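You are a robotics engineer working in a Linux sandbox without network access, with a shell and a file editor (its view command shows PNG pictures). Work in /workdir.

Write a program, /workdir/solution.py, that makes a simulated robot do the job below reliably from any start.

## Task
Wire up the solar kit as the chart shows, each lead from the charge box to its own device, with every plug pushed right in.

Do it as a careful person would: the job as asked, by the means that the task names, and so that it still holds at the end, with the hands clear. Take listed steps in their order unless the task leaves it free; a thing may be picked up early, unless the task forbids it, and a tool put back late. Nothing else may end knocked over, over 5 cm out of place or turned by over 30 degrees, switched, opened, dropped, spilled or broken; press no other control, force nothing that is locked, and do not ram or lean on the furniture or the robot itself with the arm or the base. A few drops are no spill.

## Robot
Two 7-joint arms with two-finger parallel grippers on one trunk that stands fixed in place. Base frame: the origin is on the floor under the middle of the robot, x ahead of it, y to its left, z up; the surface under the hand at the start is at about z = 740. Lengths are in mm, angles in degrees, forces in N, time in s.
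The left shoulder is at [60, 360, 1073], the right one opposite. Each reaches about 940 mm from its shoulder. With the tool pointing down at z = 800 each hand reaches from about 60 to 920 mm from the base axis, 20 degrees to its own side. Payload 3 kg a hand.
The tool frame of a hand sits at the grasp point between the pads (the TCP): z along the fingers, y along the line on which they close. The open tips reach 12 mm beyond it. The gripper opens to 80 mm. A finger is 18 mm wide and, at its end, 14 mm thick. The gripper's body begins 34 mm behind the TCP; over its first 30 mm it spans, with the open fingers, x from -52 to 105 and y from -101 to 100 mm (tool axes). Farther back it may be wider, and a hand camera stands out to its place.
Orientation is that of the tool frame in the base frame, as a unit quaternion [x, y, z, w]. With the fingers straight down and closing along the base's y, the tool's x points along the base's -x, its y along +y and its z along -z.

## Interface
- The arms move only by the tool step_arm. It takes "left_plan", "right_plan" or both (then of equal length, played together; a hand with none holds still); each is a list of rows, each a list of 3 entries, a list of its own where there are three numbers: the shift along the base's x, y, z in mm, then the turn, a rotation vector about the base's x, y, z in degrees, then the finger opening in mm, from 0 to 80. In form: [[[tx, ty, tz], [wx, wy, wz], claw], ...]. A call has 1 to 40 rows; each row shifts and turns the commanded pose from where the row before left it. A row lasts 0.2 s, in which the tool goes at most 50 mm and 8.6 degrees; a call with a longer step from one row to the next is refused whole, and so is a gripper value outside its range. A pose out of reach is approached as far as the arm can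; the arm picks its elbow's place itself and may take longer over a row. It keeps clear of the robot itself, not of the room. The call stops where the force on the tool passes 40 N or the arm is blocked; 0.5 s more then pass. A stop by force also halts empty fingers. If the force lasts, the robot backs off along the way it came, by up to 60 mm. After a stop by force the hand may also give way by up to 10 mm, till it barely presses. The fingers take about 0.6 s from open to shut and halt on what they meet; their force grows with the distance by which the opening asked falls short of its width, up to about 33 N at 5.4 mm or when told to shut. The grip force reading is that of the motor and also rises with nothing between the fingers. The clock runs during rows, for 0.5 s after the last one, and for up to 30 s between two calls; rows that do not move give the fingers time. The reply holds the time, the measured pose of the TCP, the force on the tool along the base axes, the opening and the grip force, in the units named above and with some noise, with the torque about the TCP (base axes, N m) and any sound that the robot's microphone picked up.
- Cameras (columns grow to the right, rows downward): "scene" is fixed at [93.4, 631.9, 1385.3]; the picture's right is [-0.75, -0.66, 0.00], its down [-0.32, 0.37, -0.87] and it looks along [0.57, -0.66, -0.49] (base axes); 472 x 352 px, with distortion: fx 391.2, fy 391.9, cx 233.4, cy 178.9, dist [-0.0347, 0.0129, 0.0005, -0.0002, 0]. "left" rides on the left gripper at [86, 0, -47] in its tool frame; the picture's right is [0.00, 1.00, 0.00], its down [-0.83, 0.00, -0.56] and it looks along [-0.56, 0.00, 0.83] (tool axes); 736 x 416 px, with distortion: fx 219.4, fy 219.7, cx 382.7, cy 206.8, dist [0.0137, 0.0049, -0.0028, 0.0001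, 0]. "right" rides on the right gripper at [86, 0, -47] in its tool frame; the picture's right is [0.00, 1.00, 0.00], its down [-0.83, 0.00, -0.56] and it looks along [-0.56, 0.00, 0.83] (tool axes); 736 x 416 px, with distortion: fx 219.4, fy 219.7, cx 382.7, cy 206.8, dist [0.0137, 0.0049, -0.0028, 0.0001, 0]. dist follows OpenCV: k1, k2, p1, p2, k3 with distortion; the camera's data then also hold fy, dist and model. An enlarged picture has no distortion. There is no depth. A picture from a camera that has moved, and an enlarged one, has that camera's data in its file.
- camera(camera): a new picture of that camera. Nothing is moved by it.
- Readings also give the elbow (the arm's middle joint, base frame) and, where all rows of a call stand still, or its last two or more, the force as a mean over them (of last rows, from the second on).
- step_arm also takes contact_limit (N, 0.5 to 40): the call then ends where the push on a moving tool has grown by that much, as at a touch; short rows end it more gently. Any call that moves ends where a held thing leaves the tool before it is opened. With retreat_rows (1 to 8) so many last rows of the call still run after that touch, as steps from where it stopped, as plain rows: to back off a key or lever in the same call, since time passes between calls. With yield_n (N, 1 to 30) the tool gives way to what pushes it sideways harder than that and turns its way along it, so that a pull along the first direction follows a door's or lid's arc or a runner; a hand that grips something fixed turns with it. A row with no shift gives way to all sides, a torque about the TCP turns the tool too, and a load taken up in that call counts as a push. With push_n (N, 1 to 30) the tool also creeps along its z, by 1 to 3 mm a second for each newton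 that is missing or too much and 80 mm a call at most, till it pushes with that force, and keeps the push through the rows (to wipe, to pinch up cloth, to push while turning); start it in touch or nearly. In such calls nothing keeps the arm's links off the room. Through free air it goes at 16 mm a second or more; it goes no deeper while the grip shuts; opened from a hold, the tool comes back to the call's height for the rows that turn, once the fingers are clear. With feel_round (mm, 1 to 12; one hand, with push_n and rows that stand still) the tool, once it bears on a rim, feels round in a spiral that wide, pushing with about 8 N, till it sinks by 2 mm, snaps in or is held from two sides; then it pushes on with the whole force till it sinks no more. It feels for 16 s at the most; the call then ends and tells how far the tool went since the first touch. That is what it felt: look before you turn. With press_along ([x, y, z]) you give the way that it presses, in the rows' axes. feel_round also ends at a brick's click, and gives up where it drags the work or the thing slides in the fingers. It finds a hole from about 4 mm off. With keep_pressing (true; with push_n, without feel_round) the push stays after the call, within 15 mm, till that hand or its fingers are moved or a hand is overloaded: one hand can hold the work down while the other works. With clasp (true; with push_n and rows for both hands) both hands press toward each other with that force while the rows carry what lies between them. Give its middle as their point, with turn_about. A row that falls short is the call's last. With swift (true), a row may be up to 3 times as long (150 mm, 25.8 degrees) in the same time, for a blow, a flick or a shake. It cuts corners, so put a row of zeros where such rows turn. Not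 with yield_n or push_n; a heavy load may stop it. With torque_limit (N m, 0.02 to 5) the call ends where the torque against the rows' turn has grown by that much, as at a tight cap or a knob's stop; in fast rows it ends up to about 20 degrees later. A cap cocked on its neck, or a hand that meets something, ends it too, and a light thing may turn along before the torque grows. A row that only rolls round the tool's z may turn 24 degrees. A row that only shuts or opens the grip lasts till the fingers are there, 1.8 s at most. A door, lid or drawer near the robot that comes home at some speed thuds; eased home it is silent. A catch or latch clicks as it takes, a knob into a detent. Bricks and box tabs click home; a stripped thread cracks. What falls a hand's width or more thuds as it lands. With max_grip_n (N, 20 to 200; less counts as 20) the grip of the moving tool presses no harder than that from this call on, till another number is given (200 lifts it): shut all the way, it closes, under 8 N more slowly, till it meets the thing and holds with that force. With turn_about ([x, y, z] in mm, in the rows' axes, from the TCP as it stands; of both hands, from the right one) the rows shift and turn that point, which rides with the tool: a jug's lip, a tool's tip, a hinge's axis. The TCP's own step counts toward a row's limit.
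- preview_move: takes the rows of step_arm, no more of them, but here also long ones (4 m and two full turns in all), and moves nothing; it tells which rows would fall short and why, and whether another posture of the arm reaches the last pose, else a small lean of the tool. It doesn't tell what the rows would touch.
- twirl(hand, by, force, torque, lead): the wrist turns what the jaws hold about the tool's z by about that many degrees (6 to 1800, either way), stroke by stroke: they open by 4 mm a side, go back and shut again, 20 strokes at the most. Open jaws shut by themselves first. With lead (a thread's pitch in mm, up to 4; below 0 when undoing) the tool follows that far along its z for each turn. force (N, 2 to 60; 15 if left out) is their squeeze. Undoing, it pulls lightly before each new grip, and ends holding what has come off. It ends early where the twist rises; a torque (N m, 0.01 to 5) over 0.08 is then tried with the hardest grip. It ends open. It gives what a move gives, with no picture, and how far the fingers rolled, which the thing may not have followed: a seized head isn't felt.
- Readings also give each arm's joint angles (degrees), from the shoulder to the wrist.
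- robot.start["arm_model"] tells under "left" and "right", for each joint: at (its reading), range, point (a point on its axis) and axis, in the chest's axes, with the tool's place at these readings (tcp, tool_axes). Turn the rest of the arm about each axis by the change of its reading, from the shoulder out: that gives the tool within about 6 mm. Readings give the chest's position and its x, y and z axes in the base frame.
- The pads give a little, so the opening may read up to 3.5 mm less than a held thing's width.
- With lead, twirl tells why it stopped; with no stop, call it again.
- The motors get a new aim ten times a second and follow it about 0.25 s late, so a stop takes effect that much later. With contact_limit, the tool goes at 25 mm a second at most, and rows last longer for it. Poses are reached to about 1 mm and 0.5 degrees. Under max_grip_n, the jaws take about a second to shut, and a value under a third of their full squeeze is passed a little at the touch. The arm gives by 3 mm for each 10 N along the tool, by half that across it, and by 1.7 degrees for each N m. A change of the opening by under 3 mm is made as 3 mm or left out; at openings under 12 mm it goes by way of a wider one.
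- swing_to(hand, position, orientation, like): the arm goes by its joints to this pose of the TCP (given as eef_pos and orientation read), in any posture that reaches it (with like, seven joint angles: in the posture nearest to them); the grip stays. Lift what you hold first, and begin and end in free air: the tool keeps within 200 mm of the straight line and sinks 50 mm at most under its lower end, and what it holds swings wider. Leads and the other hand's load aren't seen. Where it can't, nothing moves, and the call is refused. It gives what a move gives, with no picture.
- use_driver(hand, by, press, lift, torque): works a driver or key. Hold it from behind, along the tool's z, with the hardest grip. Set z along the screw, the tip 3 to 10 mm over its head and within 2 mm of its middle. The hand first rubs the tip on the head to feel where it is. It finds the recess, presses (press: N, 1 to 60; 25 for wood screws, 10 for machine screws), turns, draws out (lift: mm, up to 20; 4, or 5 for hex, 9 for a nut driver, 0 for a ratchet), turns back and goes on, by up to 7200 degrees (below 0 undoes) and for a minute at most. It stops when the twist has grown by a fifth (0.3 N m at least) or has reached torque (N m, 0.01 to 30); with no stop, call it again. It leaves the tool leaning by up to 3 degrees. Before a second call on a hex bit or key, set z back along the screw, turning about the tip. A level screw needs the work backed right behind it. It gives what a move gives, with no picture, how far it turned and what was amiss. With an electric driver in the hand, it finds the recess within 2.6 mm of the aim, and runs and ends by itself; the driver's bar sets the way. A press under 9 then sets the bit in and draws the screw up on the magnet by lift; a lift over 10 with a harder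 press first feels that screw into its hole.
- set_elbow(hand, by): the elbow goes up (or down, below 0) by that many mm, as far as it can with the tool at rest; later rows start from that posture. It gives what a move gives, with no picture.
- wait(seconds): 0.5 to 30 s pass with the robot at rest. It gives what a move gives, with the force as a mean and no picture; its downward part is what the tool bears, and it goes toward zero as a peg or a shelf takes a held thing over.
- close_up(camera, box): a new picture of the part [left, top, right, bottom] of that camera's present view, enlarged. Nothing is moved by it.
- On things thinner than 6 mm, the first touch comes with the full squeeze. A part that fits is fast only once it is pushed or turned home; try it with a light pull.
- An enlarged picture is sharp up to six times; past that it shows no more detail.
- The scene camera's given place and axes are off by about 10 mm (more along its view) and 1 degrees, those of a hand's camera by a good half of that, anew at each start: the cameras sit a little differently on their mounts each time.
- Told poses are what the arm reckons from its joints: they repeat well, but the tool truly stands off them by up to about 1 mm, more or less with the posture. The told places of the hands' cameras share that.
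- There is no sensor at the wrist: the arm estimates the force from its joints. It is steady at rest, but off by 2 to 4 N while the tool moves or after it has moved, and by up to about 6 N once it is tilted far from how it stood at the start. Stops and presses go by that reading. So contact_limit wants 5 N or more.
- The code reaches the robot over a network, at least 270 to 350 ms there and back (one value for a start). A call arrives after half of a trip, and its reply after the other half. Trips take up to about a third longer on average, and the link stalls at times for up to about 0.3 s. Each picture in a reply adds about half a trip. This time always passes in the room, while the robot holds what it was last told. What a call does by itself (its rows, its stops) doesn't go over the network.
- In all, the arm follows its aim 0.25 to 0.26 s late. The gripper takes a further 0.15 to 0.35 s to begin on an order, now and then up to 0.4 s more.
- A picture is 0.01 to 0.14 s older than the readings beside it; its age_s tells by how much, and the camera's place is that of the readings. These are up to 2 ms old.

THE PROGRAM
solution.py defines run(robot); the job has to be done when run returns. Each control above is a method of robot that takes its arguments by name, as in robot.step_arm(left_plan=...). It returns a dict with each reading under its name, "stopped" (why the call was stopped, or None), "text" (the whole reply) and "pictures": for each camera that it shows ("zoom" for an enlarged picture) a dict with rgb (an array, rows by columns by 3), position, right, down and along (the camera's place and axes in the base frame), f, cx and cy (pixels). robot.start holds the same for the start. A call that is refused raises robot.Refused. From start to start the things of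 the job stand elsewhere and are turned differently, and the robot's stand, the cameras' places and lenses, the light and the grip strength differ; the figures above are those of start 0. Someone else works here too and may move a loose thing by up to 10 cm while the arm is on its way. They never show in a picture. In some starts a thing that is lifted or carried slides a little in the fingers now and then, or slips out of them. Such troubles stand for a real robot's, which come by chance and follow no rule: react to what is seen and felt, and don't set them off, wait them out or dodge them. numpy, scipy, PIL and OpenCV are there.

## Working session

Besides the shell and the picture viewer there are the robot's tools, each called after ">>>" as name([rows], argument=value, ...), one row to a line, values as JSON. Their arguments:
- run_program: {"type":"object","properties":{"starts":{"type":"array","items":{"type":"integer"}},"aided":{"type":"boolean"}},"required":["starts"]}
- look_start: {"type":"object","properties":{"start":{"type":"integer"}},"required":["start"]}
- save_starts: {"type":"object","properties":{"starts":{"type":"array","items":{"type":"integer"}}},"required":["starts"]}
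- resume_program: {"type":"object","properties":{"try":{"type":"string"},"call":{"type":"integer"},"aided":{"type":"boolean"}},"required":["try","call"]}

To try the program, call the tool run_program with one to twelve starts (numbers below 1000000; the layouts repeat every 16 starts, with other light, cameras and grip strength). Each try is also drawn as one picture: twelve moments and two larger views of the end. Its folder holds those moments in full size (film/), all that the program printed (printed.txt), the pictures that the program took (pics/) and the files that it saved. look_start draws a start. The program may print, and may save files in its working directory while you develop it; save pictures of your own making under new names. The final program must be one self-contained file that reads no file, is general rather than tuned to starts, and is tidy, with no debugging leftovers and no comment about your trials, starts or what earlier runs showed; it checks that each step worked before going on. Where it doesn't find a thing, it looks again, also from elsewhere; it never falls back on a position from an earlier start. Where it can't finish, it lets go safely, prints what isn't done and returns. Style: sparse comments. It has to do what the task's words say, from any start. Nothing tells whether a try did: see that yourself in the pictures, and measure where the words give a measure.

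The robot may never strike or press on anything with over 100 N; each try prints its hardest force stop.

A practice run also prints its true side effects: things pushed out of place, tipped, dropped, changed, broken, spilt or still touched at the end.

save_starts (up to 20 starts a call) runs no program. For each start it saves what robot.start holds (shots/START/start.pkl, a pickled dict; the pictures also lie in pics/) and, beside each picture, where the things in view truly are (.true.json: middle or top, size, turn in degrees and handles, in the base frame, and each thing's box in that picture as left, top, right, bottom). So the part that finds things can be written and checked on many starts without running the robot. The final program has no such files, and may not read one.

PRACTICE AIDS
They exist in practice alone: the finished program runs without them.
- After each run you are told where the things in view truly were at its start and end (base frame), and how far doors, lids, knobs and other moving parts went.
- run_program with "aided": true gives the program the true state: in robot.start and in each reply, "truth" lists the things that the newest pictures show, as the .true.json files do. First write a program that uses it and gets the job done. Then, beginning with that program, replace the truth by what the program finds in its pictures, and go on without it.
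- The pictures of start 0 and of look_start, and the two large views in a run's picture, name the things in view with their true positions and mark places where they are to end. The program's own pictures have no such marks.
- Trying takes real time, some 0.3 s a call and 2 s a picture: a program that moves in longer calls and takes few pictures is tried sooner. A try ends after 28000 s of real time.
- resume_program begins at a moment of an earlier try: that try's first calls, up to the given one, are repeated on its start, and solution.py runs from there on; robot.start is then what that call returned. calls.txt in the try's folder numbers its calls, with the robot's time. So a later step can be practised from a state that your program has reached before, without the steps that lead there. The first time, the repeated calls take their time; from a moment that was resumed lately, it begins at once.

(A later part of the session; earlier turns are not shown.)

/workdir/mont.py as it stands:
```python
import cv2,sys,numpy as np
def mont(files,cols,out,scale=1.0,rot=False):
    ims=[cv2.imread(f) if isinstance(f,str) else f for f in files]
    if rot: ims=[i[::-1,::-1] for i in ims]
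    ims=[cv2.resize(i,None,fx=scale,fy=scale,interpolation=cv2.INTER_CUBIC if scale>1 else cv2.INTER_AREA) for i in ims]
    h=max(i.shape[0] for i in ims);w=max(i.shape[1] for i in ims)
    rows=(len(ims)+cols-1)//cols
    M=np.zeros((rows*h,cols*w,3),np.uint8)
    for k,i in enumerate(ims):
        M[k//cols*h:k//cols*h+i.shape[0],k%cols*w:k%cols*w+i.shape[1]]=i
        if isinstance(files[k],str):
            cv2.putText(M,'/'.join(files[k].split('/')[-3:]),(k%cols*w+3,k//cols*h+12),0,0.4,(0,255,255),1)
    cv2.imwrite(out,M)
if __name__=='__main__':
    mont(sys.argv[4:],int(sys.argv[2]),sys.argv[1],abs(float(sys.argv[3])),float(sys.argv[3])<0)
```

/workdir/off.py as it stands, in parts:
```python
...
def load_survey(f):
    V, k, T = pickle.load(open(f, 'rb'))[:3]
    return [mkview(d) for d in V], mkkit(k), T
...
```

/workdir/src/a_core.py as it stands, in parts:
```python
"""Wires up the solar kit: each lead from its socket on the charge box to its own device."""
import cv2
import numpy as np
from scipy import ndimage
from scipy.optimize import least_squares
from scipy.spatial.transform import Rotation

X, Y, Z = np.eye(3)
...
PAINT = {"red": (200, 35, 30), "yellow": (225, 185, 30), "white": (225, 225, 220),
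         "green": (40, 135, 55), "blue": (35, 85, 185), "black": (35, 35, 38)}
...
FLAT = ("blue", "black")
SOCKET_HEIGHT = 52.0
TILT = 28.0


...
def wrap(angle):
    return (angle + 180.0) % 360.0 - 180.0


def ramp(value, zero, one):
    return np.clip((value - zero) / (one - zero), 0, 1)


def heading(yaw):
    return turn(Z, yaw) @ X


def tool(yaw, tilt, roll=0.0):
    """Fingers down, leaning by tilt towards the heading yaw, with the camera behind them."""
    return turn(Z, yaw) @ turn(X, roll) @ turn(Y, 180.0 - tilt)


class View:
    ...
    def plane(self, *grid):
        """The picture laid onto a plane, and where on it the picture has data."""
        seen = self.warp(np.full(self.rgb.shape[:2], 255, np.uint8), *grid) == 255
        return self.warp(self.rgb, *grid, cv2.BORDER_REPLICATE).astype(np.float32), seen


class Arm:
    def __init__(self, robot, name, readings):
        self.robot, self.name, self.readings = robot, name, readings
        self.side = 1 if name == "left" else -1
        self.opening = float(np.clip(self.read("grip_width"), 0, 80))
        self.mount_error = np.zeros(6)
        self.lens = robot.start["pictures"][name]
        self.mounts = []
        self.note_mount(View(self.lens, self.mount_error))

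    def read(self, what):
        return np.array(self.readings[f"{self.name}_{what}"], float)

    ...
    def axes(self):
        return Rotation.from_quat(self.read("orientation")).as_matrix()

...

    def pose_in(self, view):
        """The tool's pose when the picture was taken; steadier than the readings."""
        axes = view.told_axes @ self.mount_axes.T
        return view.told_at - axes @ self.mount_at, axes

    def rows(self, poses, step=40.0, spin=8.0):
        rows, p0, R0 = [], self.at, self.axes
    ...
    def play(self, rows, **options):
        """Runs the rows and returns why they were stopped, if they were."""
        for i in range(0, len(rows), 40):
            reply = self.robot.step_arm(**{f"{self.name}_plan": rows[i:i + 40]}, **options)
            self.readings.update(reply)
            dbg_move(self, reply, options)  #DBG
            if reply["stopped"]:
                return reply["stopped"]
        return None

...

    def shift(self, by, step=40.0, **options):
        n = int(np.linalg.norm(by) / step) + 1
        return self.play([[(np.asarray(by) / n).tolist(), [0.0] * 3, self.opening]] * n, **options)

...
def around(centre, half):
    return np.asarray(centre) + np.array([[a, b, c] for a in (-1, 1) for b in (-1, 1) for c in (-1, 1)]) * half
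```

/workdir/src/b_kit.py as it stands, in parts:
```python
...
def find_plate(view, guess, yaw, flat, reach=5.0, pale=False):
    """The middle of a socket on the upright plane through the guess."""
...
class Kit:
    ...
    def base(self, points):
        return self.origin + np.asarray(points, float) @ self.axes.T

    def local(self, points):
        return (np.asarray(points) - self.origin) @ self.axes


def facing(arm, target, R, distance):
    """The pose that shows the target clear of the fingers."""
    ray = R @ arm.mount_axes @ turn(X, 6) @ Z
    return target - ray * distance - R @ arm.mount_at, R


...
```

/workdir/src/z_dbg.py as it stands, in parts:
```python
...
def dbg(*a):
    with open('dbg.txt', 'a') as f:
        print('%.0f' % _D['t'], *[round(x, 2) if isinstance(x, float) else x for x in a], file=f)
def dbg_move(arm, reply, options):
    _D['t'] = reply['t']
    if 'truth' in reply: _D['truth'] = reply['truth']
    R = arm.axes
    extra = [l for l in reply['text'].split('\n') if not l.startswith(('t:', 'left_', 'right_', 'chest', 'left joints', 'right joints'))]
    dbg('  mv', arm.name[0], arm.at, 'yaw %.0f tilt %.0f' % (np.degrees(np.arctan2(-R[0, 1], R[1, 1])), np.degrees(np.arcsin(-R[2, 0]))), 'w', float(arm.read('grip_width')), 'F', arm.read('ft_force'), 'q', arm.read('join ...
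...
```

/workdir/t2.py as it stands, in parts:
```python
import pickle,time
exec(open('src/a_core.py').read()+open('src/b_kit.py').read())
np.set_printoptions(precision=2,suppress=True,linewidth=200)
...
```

View /workdir/v/a.png

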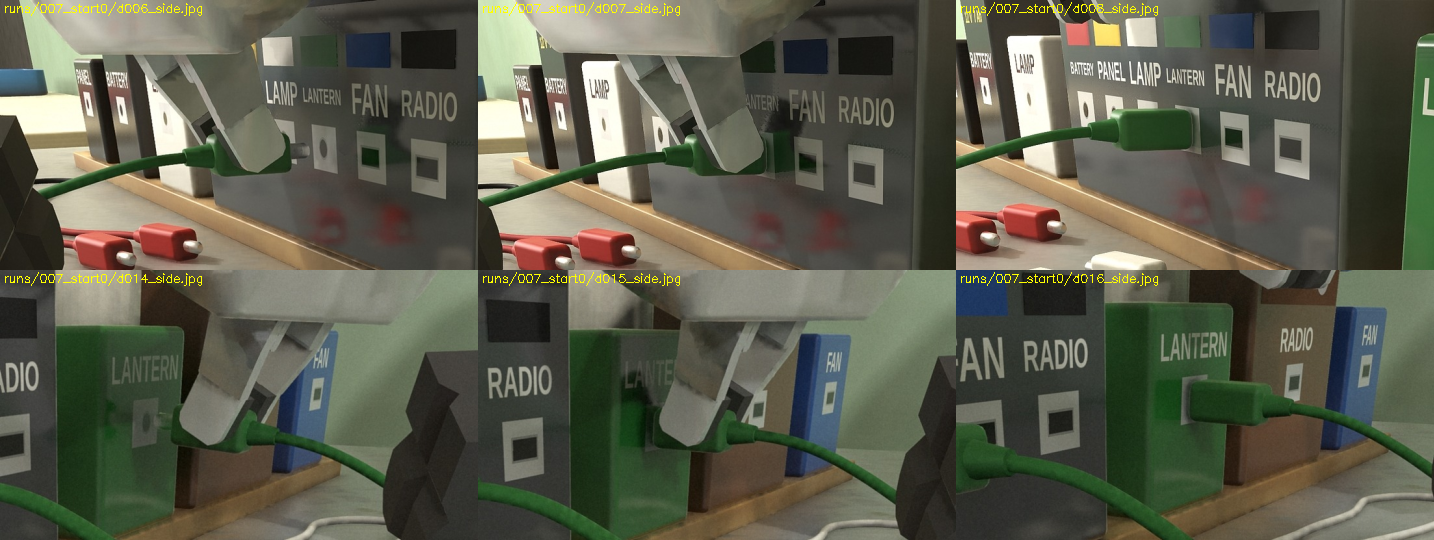

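```bash
cd /workdir && cat >> src/b_kit.py <<'EOF'
def device_lead(view, kit, place):
    """The lead that the chart gives to the device round this socket, which is known by its face."""
    face = view.plane(place + kit.axes @ [0, 20, 50], -kit.axes[:, 1], -Z, (75, 41))[0] + 8
    plate = np.median(face[[44, 56], 12:29], (0, 1))
    paint = np.log(np.median(face[62:72, 12:29], (0, 1)) / plate)
    device = min(FACES, key=lambda name: np.linalg.norm(paint - np.log(FACES[name])) + 2 * np.std(paint - np.log(FACES[name])))
    lettering = np.log(face[3:13] / plate)
    if device == "panel" and np.mean(lettering[..., 1] - lettering[..., 2] > 0.45) > 0.08:
        device = "battery"
    return next(colour for colour in CHART if CHART[colour] == device)


def find_devices(arm, kit, distance):
    """The sockets of the devices on this arm's side of the charge box, by the colour of their lead."""
    sightings = {}
    for middle in arm.side * np.array([200, 310, 420]):
        arm.go(facing(arm, kit.base([0, middle, SOCKET_HEIGHT]), tool(kit.yaw, 26), distance))
        view = arm.look(kit.base(around((0, middle, 65), (5, 90, 45))))
        for y in middle + arm.side * np.arange(-64, 65, 8):
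            guess = kit.base([0, y, SOCKET_HEIGHT])
            for flat, pale in ((False, False), (True, False), (False, True)):
                place = find_plate(view, guess, kit.yaw, flat, pale=pale)
                colour = None if place is None else device_lead(view, kit, place)
                if colour and (colour in FLAT, CHART[colour] == "lamp") == (flat, pale):
                    sightings.setdefault(colour, []).append(kit.local(place))
    dbg('devices', {c: np.array(p) for c, p in sightings.items()})  #DBG
    return {colour: np.median(places, 0) for colour, places in sightings.items() if np.ptp(places, axis=0).max() < 5}


EOF
python3 - <<'EOF'
s=open('src/a_core.py').read()
s=s.replace('''X, Y, Z = np.eye(3)
''','''X, Y, Z = np.eye(3)
CHART = {"red": "battery", "yellow": "panel", "white": "lamp", "green": "lantern", "blue": "fan", "black": "radio"}
FACES = {"panel": (0.28, 0.28, 0.29), "lamp": (1.05, 1.04, 1.0), "lantern": (0.33, 0.64, 0.33),
         "fan": (0.24, 0.43, 0.75), "radio": (0.58, 0.39, 0.31)}
''')
open('src/a_core.py','w').write(s)
EOF
cat > t6.py <<'EOF'
from off import *
for f in sorted(glob.glob('runs/012*/d*wall.pkl')):
    V,kit,T=load_survey(f)
    class A:
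        side=1 if kit.local(V[0].at)[1]>0 else -1
        mount_axes=np.eye(3); mount_at=np.zeros(3); it=iter(V)
        def go(s,*a): pass
        def look(s,p): s.v=next(s.it); return s.v
    t0=time.time(); D=find_devices(A(),kit,230); s=''
    for (c,p),v in zip(D.items(),V):
        face = v.plane(kit.base(p) + kit.axes @ [0, 20, 50], -kit.axes[:, 1], -Z, (75, 41))[0] + 8
        plate = np.median(face[[44, 56], 12:29], (0, 1)); l=np.log(face[3:13] / plate)
        s+=' %s %s %s %.2f'%(c,p[1:].round(1),np.median(face[62:72, 12:29], (0, 1)) / plate,np.mean(l[...,1]-l[...,2]>.45))
    print(f[9:16],'%.1f'%(time.time()-t0),s)
EOF
python3 t6.py
```

```text
start17 0.6  green [-194.7   52. ] [0.29 0.58 0.32] 0.04 black [-304.7   52. ] [0.52 0.35 0.26] 0.00 blue [-425.1   51.9] [0.23 0.43 0.79] 0.00
start17 0.6  white [200.3  52. ] [1.05 1.03 0.99] 0.00 red [305.1  52. ] [0.26 0.27 0.27] 0.40 yellow [410.   51.8] [0.26 0.27 0.27] 0.00
start18 0.6  green [-195.    52.7] [0.3  0.6  0.31] 0.00 black [-304.8   53. ] [0.53 0.36 0.27] 0.00 blue [-425.2   53.5] [0.24 0.43 0.79] 0.00
start18 0.6  white [200.   51.1] [1.06 1.05 1.01] 0.00 red [304.5  51.1] [0.26 0.27 0.27] 0.38 yellow [409.5  50.6] [0.26 0.27 0.27] 0.00
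start24 0.6  green [-195.2   52.7] [0.3  0.63 0.32] 0.01 black [-304.9   52.9] [0.55 0.38 0.28] 0.00 blue [-425.   53.] [0.25 0.44 0.79] 0.00
start24 0.6  white [200.1  51.9] [1.06 1.05 1.02] 0.00 red [304.8  51.8] [0.25 0.26 0.27] 0.43 yellow [409.9  51.6] [0.25 0.26 0.27] 0.00
start26 0.6  green [-194.8   52.4] [0.3  0.63 0.32] 0.00 black [-304.8   52.3] [0.57 0.4  0.3 ] 0.00 blue [-424.9   52.8] [0.24 0.43 0.79] 0.00
start26 0.6  white [200.   52.8] [1.06 1.05 1.01] 0.00 red [305.2  52.9] [0.25 0.25 0.26] 0.42 yellow [409.9  52.5] [0.26 0.27 0.28] 0.00
start31 0.6  green [-194.9   52.3] [0.31 0.62 0.33] 0.06 black [-305.1   52.2] [0.55 0.38 0.28] 0.00 blue [-425.1   52.9] [0.27 0.44 0.77] 0.00
start31 0.7  white [200.   51.8] [1.04 1.02 0.97] 0.00 red [305.   51.9] [0.24 0.23 0.24] 0.40 yellow [409.7  51.5] [0.26 0.26 0.27] 0.00
start39 0.7  green [-194.8   51.8] [0.31 0.63 0.33] 0.01 black [-304.8   51.9] [0.53 0.36 0.27] 0.00 blue [-424.8   51.9] [0.24 0.43 0.77] 0.00
start39 0.6  white [200.1  51.9] [1.03 1.04 1.01] 0.00 red [305.   52.2] [0.3  0.27 0.27] 0.40 yellow [410.   52.1] [0.3  0.29 0.28] 0.00
```

```bash
cd /workdir && python3 - <<'EOF'
import pickle,numpy as np
o=pickle.load(open('runs/008_start0/d001_prev.pkl','rb'))
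for x in (400,470,560):
    for y in (-200,-50,100,300):
        b=np.degrees(np.arctan2(y-360,x-60))
        print(x,y,'b%.0f'%b,[ (yaw) for yaw in range(-180,181,45) if 'every row' not in o[x,y,yaw]['text']])
print(o[560,-200,90]['text'][:600]); print(o[560,-200,90].keys())
EOF
```

```text
400 -200 b-59 [90, 135, 180]
400 -50 b-50 [135, 180]
400 100 b-37 [135, 180]
400 300 b-10 [180]
470 -200 b-54 [90, 135, 180]
470 -50 b-45 [135, 180]
470 100 b-32 [135, 180]
470 300 b-8 [180]
560 -200 b-48 [-180, 45, 90, 135, 180]
560 -50 b-39 [135, 180]
560 100 b-27 [135, 180]
560 300 b-7 [180]
left hand would fall short: row 2, 3 (row 2: the arm would meet the other arm; short by 59.0 mm and 28.0 degrees; no clear posture reaches the last pose from here; it does with the tool turned by [-21.0, -19.0, -10.0] degrees about the base axes)
dict_keys(['stopped', 'text', 'left hand would fall short', 'pictures'])
```

```bash
cd /workdir
sed -i 's/^FACES = .*/FACES = {"panel": (0.26, 0.27, 0.27), "lamp": (1.05, 1.04, 1.0), "lantern": (0.3, 0.62, 0.32),/; s/^         "fan": (0.24, 0.43, 0.75).*/         "fan": (0.24, 0.43, 0.78), "radio": (0.54, 0.37, 0.28)}/' src/a_core.py
cat > src/d_plan.py <<'EOF'
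# ---- what to do next ----

FINGER = 14.5
OPEN_GROUND = -160.0
HAND_PARTS = [((0, 0, -72), (18, 101, 38)), ((-35, 0, -62), (17, 45, 17)), ((69, 0, -72), (19, 30, 25)),
              ((77, 0, -82), (28, 30, 20))]
HAND_CORNERS = np.vstack([around(*part) for part in HAND_PARTS])


def tip_drop(tilt):
    """How far the fingers reach below the TCP."""
    return 12 * np.cos(np.radians(tilt)) + 9 * np.sin(np.radians(tilt))


def distances(points, others):
    return cKDTree(others).query(points)[0] if len(others) else np.full(np.shape(points)[:-1], np.inf)


@dataclass
class Move:
    """A way to get at a plug: where the hand goes down, in the kit's frame, and what it does from there."""
    kind: str
    plug: Plug
    at: np.ndarray
    yaw: float
    tilt: float
    opening: float
    cost: float
    widths: tuple = (0.0, 0.0)
    arm: Arm = None
    socket: object = None

    def wall_gap(self):
        return -(self.at + HAND_CORNERS @ tool(self.yaw, self.tilt).T)[:, 0].max()


class Surroundings:
    """Everything on the table but one plug and the first stretch of its cord."""

    def __init__(self, scene, plug, seated):
        self.plug = plug
        self.others = [p for p in scene.plugs if p is not plug]
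        self.solid = np.vstack([p.points() for p in self.others + seated] + [np.zeros((0, 3))])
        own = np.vstack([plug.at - plug.axes[:, 0] * 25, plug.cord[:32]])
        self.cords = np.vstack([points[distances(points[:, :2], own[:, :2]) > 4.5] if colour == plug.colour else points
                                for colour, points in scene.cords.items()])
        for other in scene.plugs:
            q = (self.cords - other.at) @ other.axes
            glint = (abs(q - (21, 0, 0)) < (7, other.half[1] - 1, 7)).all(1)
            self.cords = self.cords[~glint & ~(abs(q + (0, 0, 4)) < other.half + (1, 0.5, 0)).all(1)]

    def hindrance(self, move):
        """A cost for all that the hand would meet or pinch on its way down."""
        R, cost = tool(move.yaw, move.tilt), 0.0
        for points, size, weights in ((self.solid, 1.5, (6.0, 2.0)), (self.cords, 2.5, (0.5, 0.03))):
            points = points[(abs(points - move.at) < 135).all(1)]
            q = (points - move.at - np.array([0, 8, 16, 30, 45])[:, None, None] * Z) @ R
            flare = 0.6 * np.clip(-4 - q[..., 2], 0, 24)
            fingers = np.max([abs(q[..., 0]) - 9, abs(q[..., 1]) - move.opening / 2 - FINGER - flare, q[..., 2] - 12], 0)
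            rest = np.min([(abs(q - centre) - half).max(2) for centre, half in HAND_PARTS], 0)
            for gaps, weight in zip((fingers, rest), weights):
                cost += weight * ramp(gaps.min(0), size, size - 3).sum()
        return cost

    def nose_covered(self, move):
        """Whether a cord lies across the plug ahead of the fingers."""
        q = (self.cords - self.plug.at) @ self.plug.axes
        behind = max((move.at - self.plug.at) @ self.plug.axes[:, 0], -30)
        return np.sum((q[:, 0] > behind) & (q[:, 0] < 26) & (abs(q[:, 1]) < 14) & (q[:, 2] > 3) & (q[:, 2] < 30)) > 3

    def take(self, socket):
        """The grip that plugs in: by the rear of the body, with the hand leaning back from the socket."""
        plug, width = self.plug, 2 * self.plug.half[1]
        at = plug.at - heading(plug.yaw) * socket.set_back
        raised = max(plug.at[2] - plug.half[2] - 0.7, 0)
        at[2] = tip_drop(socket.tilt) + 1.0 + raised
        askew = ramp(abs(plug.pose[4]), 4, 9) * 6 + ramp(raised, 1, 5) * 3
        for slack, cost in ((9, 0.0), (5, 0.5)):
            yield Move("plug in", plug, at, plug.yaw, socket.tilt, width + slack, cost + askew,
                       (width - 2.5, width + 1), socket=socket)

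    def holds(self):
        """Grips that will do to lay the plug elsewhere: by its body, sleeve or tip, or by its cord."""
        plug, width = self.plug, 2 * self.plug.half[1]
        spots = []
        for along, size, cost in ((0, width, 0.0), (-8, width, 0.2), (8, width, 0.3), (-25.5, 8, 0.6), (25.5, 12, 2.5)):
            point = plug.at + plug.axes[:, 0] * along
            floor = max(point[2] - 6, 1.0)
            spots += [(point, plug.yaw, floor, size + slack, cost + extra) for slack, extra in ((9, 0.0), (5, 0.5))]
            if abs(along) < 15:
                spots.append((point, plug.yaw, floor + 4.2, size + 6, cost + 1.2))
        for i in range(1, min(len(plug.cord) - 1, 24), 2):
            way = plug.cord[i - 1] - plug.cord[i + 1]
            floor = max(plug.cord[i, 2] - 8, 0.5)
            spots.append((plug.cord[i], np.degrees(np.arctan2(way[1], way[0])), floor, 14, 2.0 + 0.12 * i))
        for point, yaw, floor, opening, cost in spots:
            for tilt, twist in ((0, 0), (0, 180)) + ((20, 0), (20, 180), (20, 20), (20, -20)) * int(point[0] > -110):
                at = np.array([*point[:2], floor + tip_drop(tilt)]) - heading(yaw + twist) * tilt / 8
                skewed = twist % 180 != 0
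                yield Move("lay aside", plug, at, yaw + twist, tilt, opening + 7 * skewed,
                           cost + tilt / 40 + 0.5 * (twist == 180) + skewed, (0.8, width + 5))

    def rakes(self):
        """Shut fingers go down behind a plug that lies too near the devices for a grip, and draw it out."""
        plug = self.plug
        own = np.vstack([plug.points(), plug.cord])
        spots = [(plug.at, 1.0, own[:-len(plug.cord)])]
        spots += [(plug.cord[i], 0.15 * i, own[:len(own) - len(plug.cord) + i + 5]) for i in range(1, len(plug.cord), 2)]
        for point, cost, part in spots:
            part = part[abs(part[:, 1] - point[1]) < FINGER + 1.5]
            for tilt, margin in ((10, 5.0), (10, 3.0), (29, 5.0), (29, 3.0)):
                at = np.array([0.0, point[1], tip_drop(tilt) + 1.0])
                touching = (part[:, 0] + (9 + (part[:, 2] - at[2]) * np.sin(np.radians(tilt))) / np.cos(np.radians(tilt))).max() + 2
                at[0] = min(touching + margin, -26.5)
                move = Move("draw out", plug, at, 0.0, tilt, 0.0, 2.0 + cost + 0.25 * (touching + 5 - at[0]) ** 1.5)
                for points, weight in ((self.solid, 0.06), (self.cords, 0.04)):
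                    swept = (abs(points[:, 1] - at[1]) < FINGER + 3) | (abs(points[:, 1] - plug.at[1]) < 25)
                    move.cost += weight * np.sum(swept & (points[:, 0] < at[0]) & (points[:, 0] > -150))
                yield move

    def resting_places(self, move, arms, sockets):
        """Poses (x, y, yaw) on open ground for the plug, the best first."""
        plug = self.plug
        x, y, yaw = np.mgrid[-310:-175:12, -216:217:12, -80:81:20].reshape(3, -1).astype(float)
        places, ways = np.c_[x, y], np.c_[np.cos(np.radians(yaw)), np.sin(np.radians(yaw))]
        clutter = np.vstack([self.solid, self.cords])[:, :2]
        cost = sum(weight * ramp(distances(places + ways * along, points), clear, 0) ** 1.5
                   for along, points, clear, weight in ((-5, clutter, 42, 25), (20, clutter, 20, 6), (-35, clutter, 15, 2),
                                                        (-55, self.solid[:, :2], 25, 4), (-105, self.solid[:, :2], 45, 6)))
        anchor = plug.cord[-1, :2] if len(plug.cord) > 25 else (plug.at - plug.axes[:, 0] * 230)[:2]
        pull = places - anchor
        cost += 1.5 * (1 - (pull * ways).sum(1) / np.linalg.norm(pull, axis=1))
        trail = anchor + (pull - ways * 70) * np.linspace(0, 1, 12)[:, None, None]
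        for other in self.others:
            cost += 1.5 * ramp(np.linalg.norm(trail - other.at[:2], axis=2).min(0), 45, 15)
        ends = [p.at for p in self.others if p.colour == plug.colour] + [s.at for s in sockets if s.filled]
        for end in ends:
            cost += 20 * ramp(np.linalg.norm(places - end[:2], axis=1), 380, 480)
        way_there = np.linalg.norm(places - plug.at[:2], axis=1)
        cost += way_there / 200 + 3 * ramp(way_there, 50, 20) + abs(wrap(yaw - plug.yaw)) / 120 + ramp(x, -270, -180)
        for arm, twist in zip(arms, (move.yaw - plug.yaw, 0.0)):
            cost += arm.strain(np.c_[places, 0 * x], yaw + twist)
        return np.c_[x, y, yaw][np.argsort(cost)]


EOF
python3 - <<'EOF'
s=open('src/a_core.py').read()
s=s.replace('''import cv2
''','''from dataclasses import dataclass, replace

import cv2
''').replace('''from scipy.spatial.transform''','''from scipy.spatial import cKDTree
from scipy.spatial.transform''').replace("TILT = 28.0\n","")
s=s.replace('''        self.mount_error = np.zeros(6)
''','''        self.shoulder = np.add(robot.start["chest position"], robot.start["arm_model"][name]["point"][0])
        self.kit, self.heard = None, ""
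        self.mount_error = np.zeros(6)
''')
s=s.replace('''    def pose_in(self, view):
        """The tool's pose when the picture was taken; steadier than the readings."""
        axes = view.told_axes @ self.mount_axes.T
        return view.told_at - axes @ self.mount_at, axes

''','''    def pose(self, at, yaw, tilt):
        """A pose of the tool, from the kit's frame to the base's."""
        return self.kit.base(at), tool(self.kit.yaw + yaw, tilt)

    def unwound(self, yaw):
        """The same heading, within the turn that the wrist can make."""
        return wrap(yaw + 50 * self.side) - 50 * self.side

    @property
    def yaw(self):
        across = self.axes[:, 1]
        return self.unwound(np.degrees(np.arctan2(-across[0], across[1])) - self.kit.yaw)

    def strain(self, at, yaw):
        """A cost that rises as a place and heading in the kit's frame near the end of the arm's reach."""
        way = self.kit.base(at) - self.shoulder
        twist = (self.unwound(yaw) - np.degrees(np.arctan2(way[..., 1], way[..., 0]))) * self.side
        return 30 * (ramp(twist, 110, 150) ** 2 + ramp(twist, -150, -200) ** 2
                     + ramp(np.linalg.norm(way, axis=-1), 830, 920) ** 2)

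''')
s=s.replace('''            self.readings.update(reply)
''','''            self.readings.update(reply)
            self.heard += " ".join(line for line in reply["text"].splitlines() if line.startswith("heard"))
''')
s=s.replace('''    def shift(self, by''','''    def reaches(self, *poses):
        rows = self.rows(poses, step=400.0, spin=70.0)
        reply = self.robot.preview_move(**{f"{self.name}_plan": rows})
        if "fall short" in reply["text"]: dbg(reply["text"])  #DBG
        return "fall short" not in reply["text"]

    def swing(self, p, R):
        """Goes to a pose in free air and brings the elbow back up on the way."""
        way = p - self.shoulder
        inward = -self.side * float(np.degrees(np.arctan2(way[1], way[0])))
        try:
            reply = self.robot.swing_to(hand=self.name, position=list(map(float, p)), like=[inward, 0, 0, 125, 0, 55, inward],
                                        orientation=Rotation.from_matrix(R).as_quat().tolist())
            self.readings.update(reply)
            dbg_move(self, reply, 'swing')  #DBG
        except self.robot.Refused as why:
            dbg('refused', why)  #DBG
            self.go((p, R))

    def shift(self, by''')
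open('src/a_core.py','w').write(s)
EOF
python3 -c "
import pickle;d=pickle.load(open('/workdir/shots/3/start.pkl','rb'));print([k for k in d]);print(d['chest position'],d['chest axes'],d['arm_model']['right']['point'][0],d['arm_model']['right']['range'])
for s in range(16):
    d=pickle.load(open(f'/workdir/shots/{s}/start.pkl','rb')); print(s,d['left_eef_pos'],d['right_eef_pos'],d['chest position'])"
```

```text
['stopped', 'text', 't', 'left_eef_pos', 'left_orientation', 'left_ft_force', 'left_wrist_torque', 'left_grip_width', 'left_grasp_force', 'left_joint angles', 'left_elbow', 'right_eef_pos', 'right_orientation', 'right_ft_force', 'right_wrist_torque', 'right_grip_width', 'right_grasp_force', 'right_joint angles', 'right_elbow', 'chest position', 'chest axes', 'pictures', 'arm_model']
[-0.1, -0.1, 1073.0] [[1.0, -0.0002, 0.0], [0.0002, 1.0, 0.0], [0.0, 0.0, 1.0]] [60.0, -360.0, 0.0] [[-164.0, 164.0], [-99.0, 99.0], [-164.0, 164.0], [6.0, 174.0], [-164.0, 164.0], [-33.0, 179.0], [-209.0, 119.0]]
0 [474.7, 206.8, 1108.7] [634.4, -157.4, 1115.4] [0.2, -0.0, 1073.0]
1 [605.4, 228.4, 1089.6] [603.5, -272.2, 1087.9] [-0.2, -0.1, 1072.8]
2 [535.3, 186.3, 1087.6] [534.7, -280.4, 1069.2] [0.1, 0.0, 1073.0]
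3 [655.3, 174.3, 1080.0] [518.7, -282.5, 1096.7] [-0.1, -0.1, 1073.0]
4 [573.0, 176.3, 1074.4] [627.8, -224.3, 1115.7] [0.1, -0.1, 1073.0]
5 [620.0, 181.7, 1044.4] [560.4, -308.1, 1122.2] [-0.0, -0.0, 1073.0]
6 [608.4, 319.0, 1117.0] [547.7, -187.3, 1108.2] [-0.2, -0.0, 1073.1]
7 [518.5, 226.9, 1070.6] [550.1, -157.4, 1070.6] [0.1, 0.0, 1072.9]
8 [512.5, 209.8, 1121.2] [490.3, -274.4, 1080.6] [0.0, 0.2, 1073.0]
9 [533.5, 293.7, 1133.5] [531.4, -193.5, 1106.1] [0.1, -0.1, 1073.1]
10 [480.1, 279.9, 1103.6] [552.3, -119.0, 1090.4] [0.1, -0.1, 1073.0]
11 [549.5, 233.1, 1123.4] [515.2, -256.1, 1095.9] [0.0, -0.2, 1073.1]
12 [541.7, 140.2, 1047.1] [561.1, -251.3, 1113.3] [-0.0, -0.2, 1072.9]
13 [578.4, 169.9, 1072.2] [490.0, -283.0, 1110.3] [0.1, 0.0, 1073.1]
14 [406.9, 57.3, 1049.7] [421.9, -307.1, 1096.6] [0.0, 0.0, 1072.9]
15 [511.2, 206.0, 1111.1] [445.9, -272.0, 1128.0] [-0.0, -0.3, 1072.9]
```

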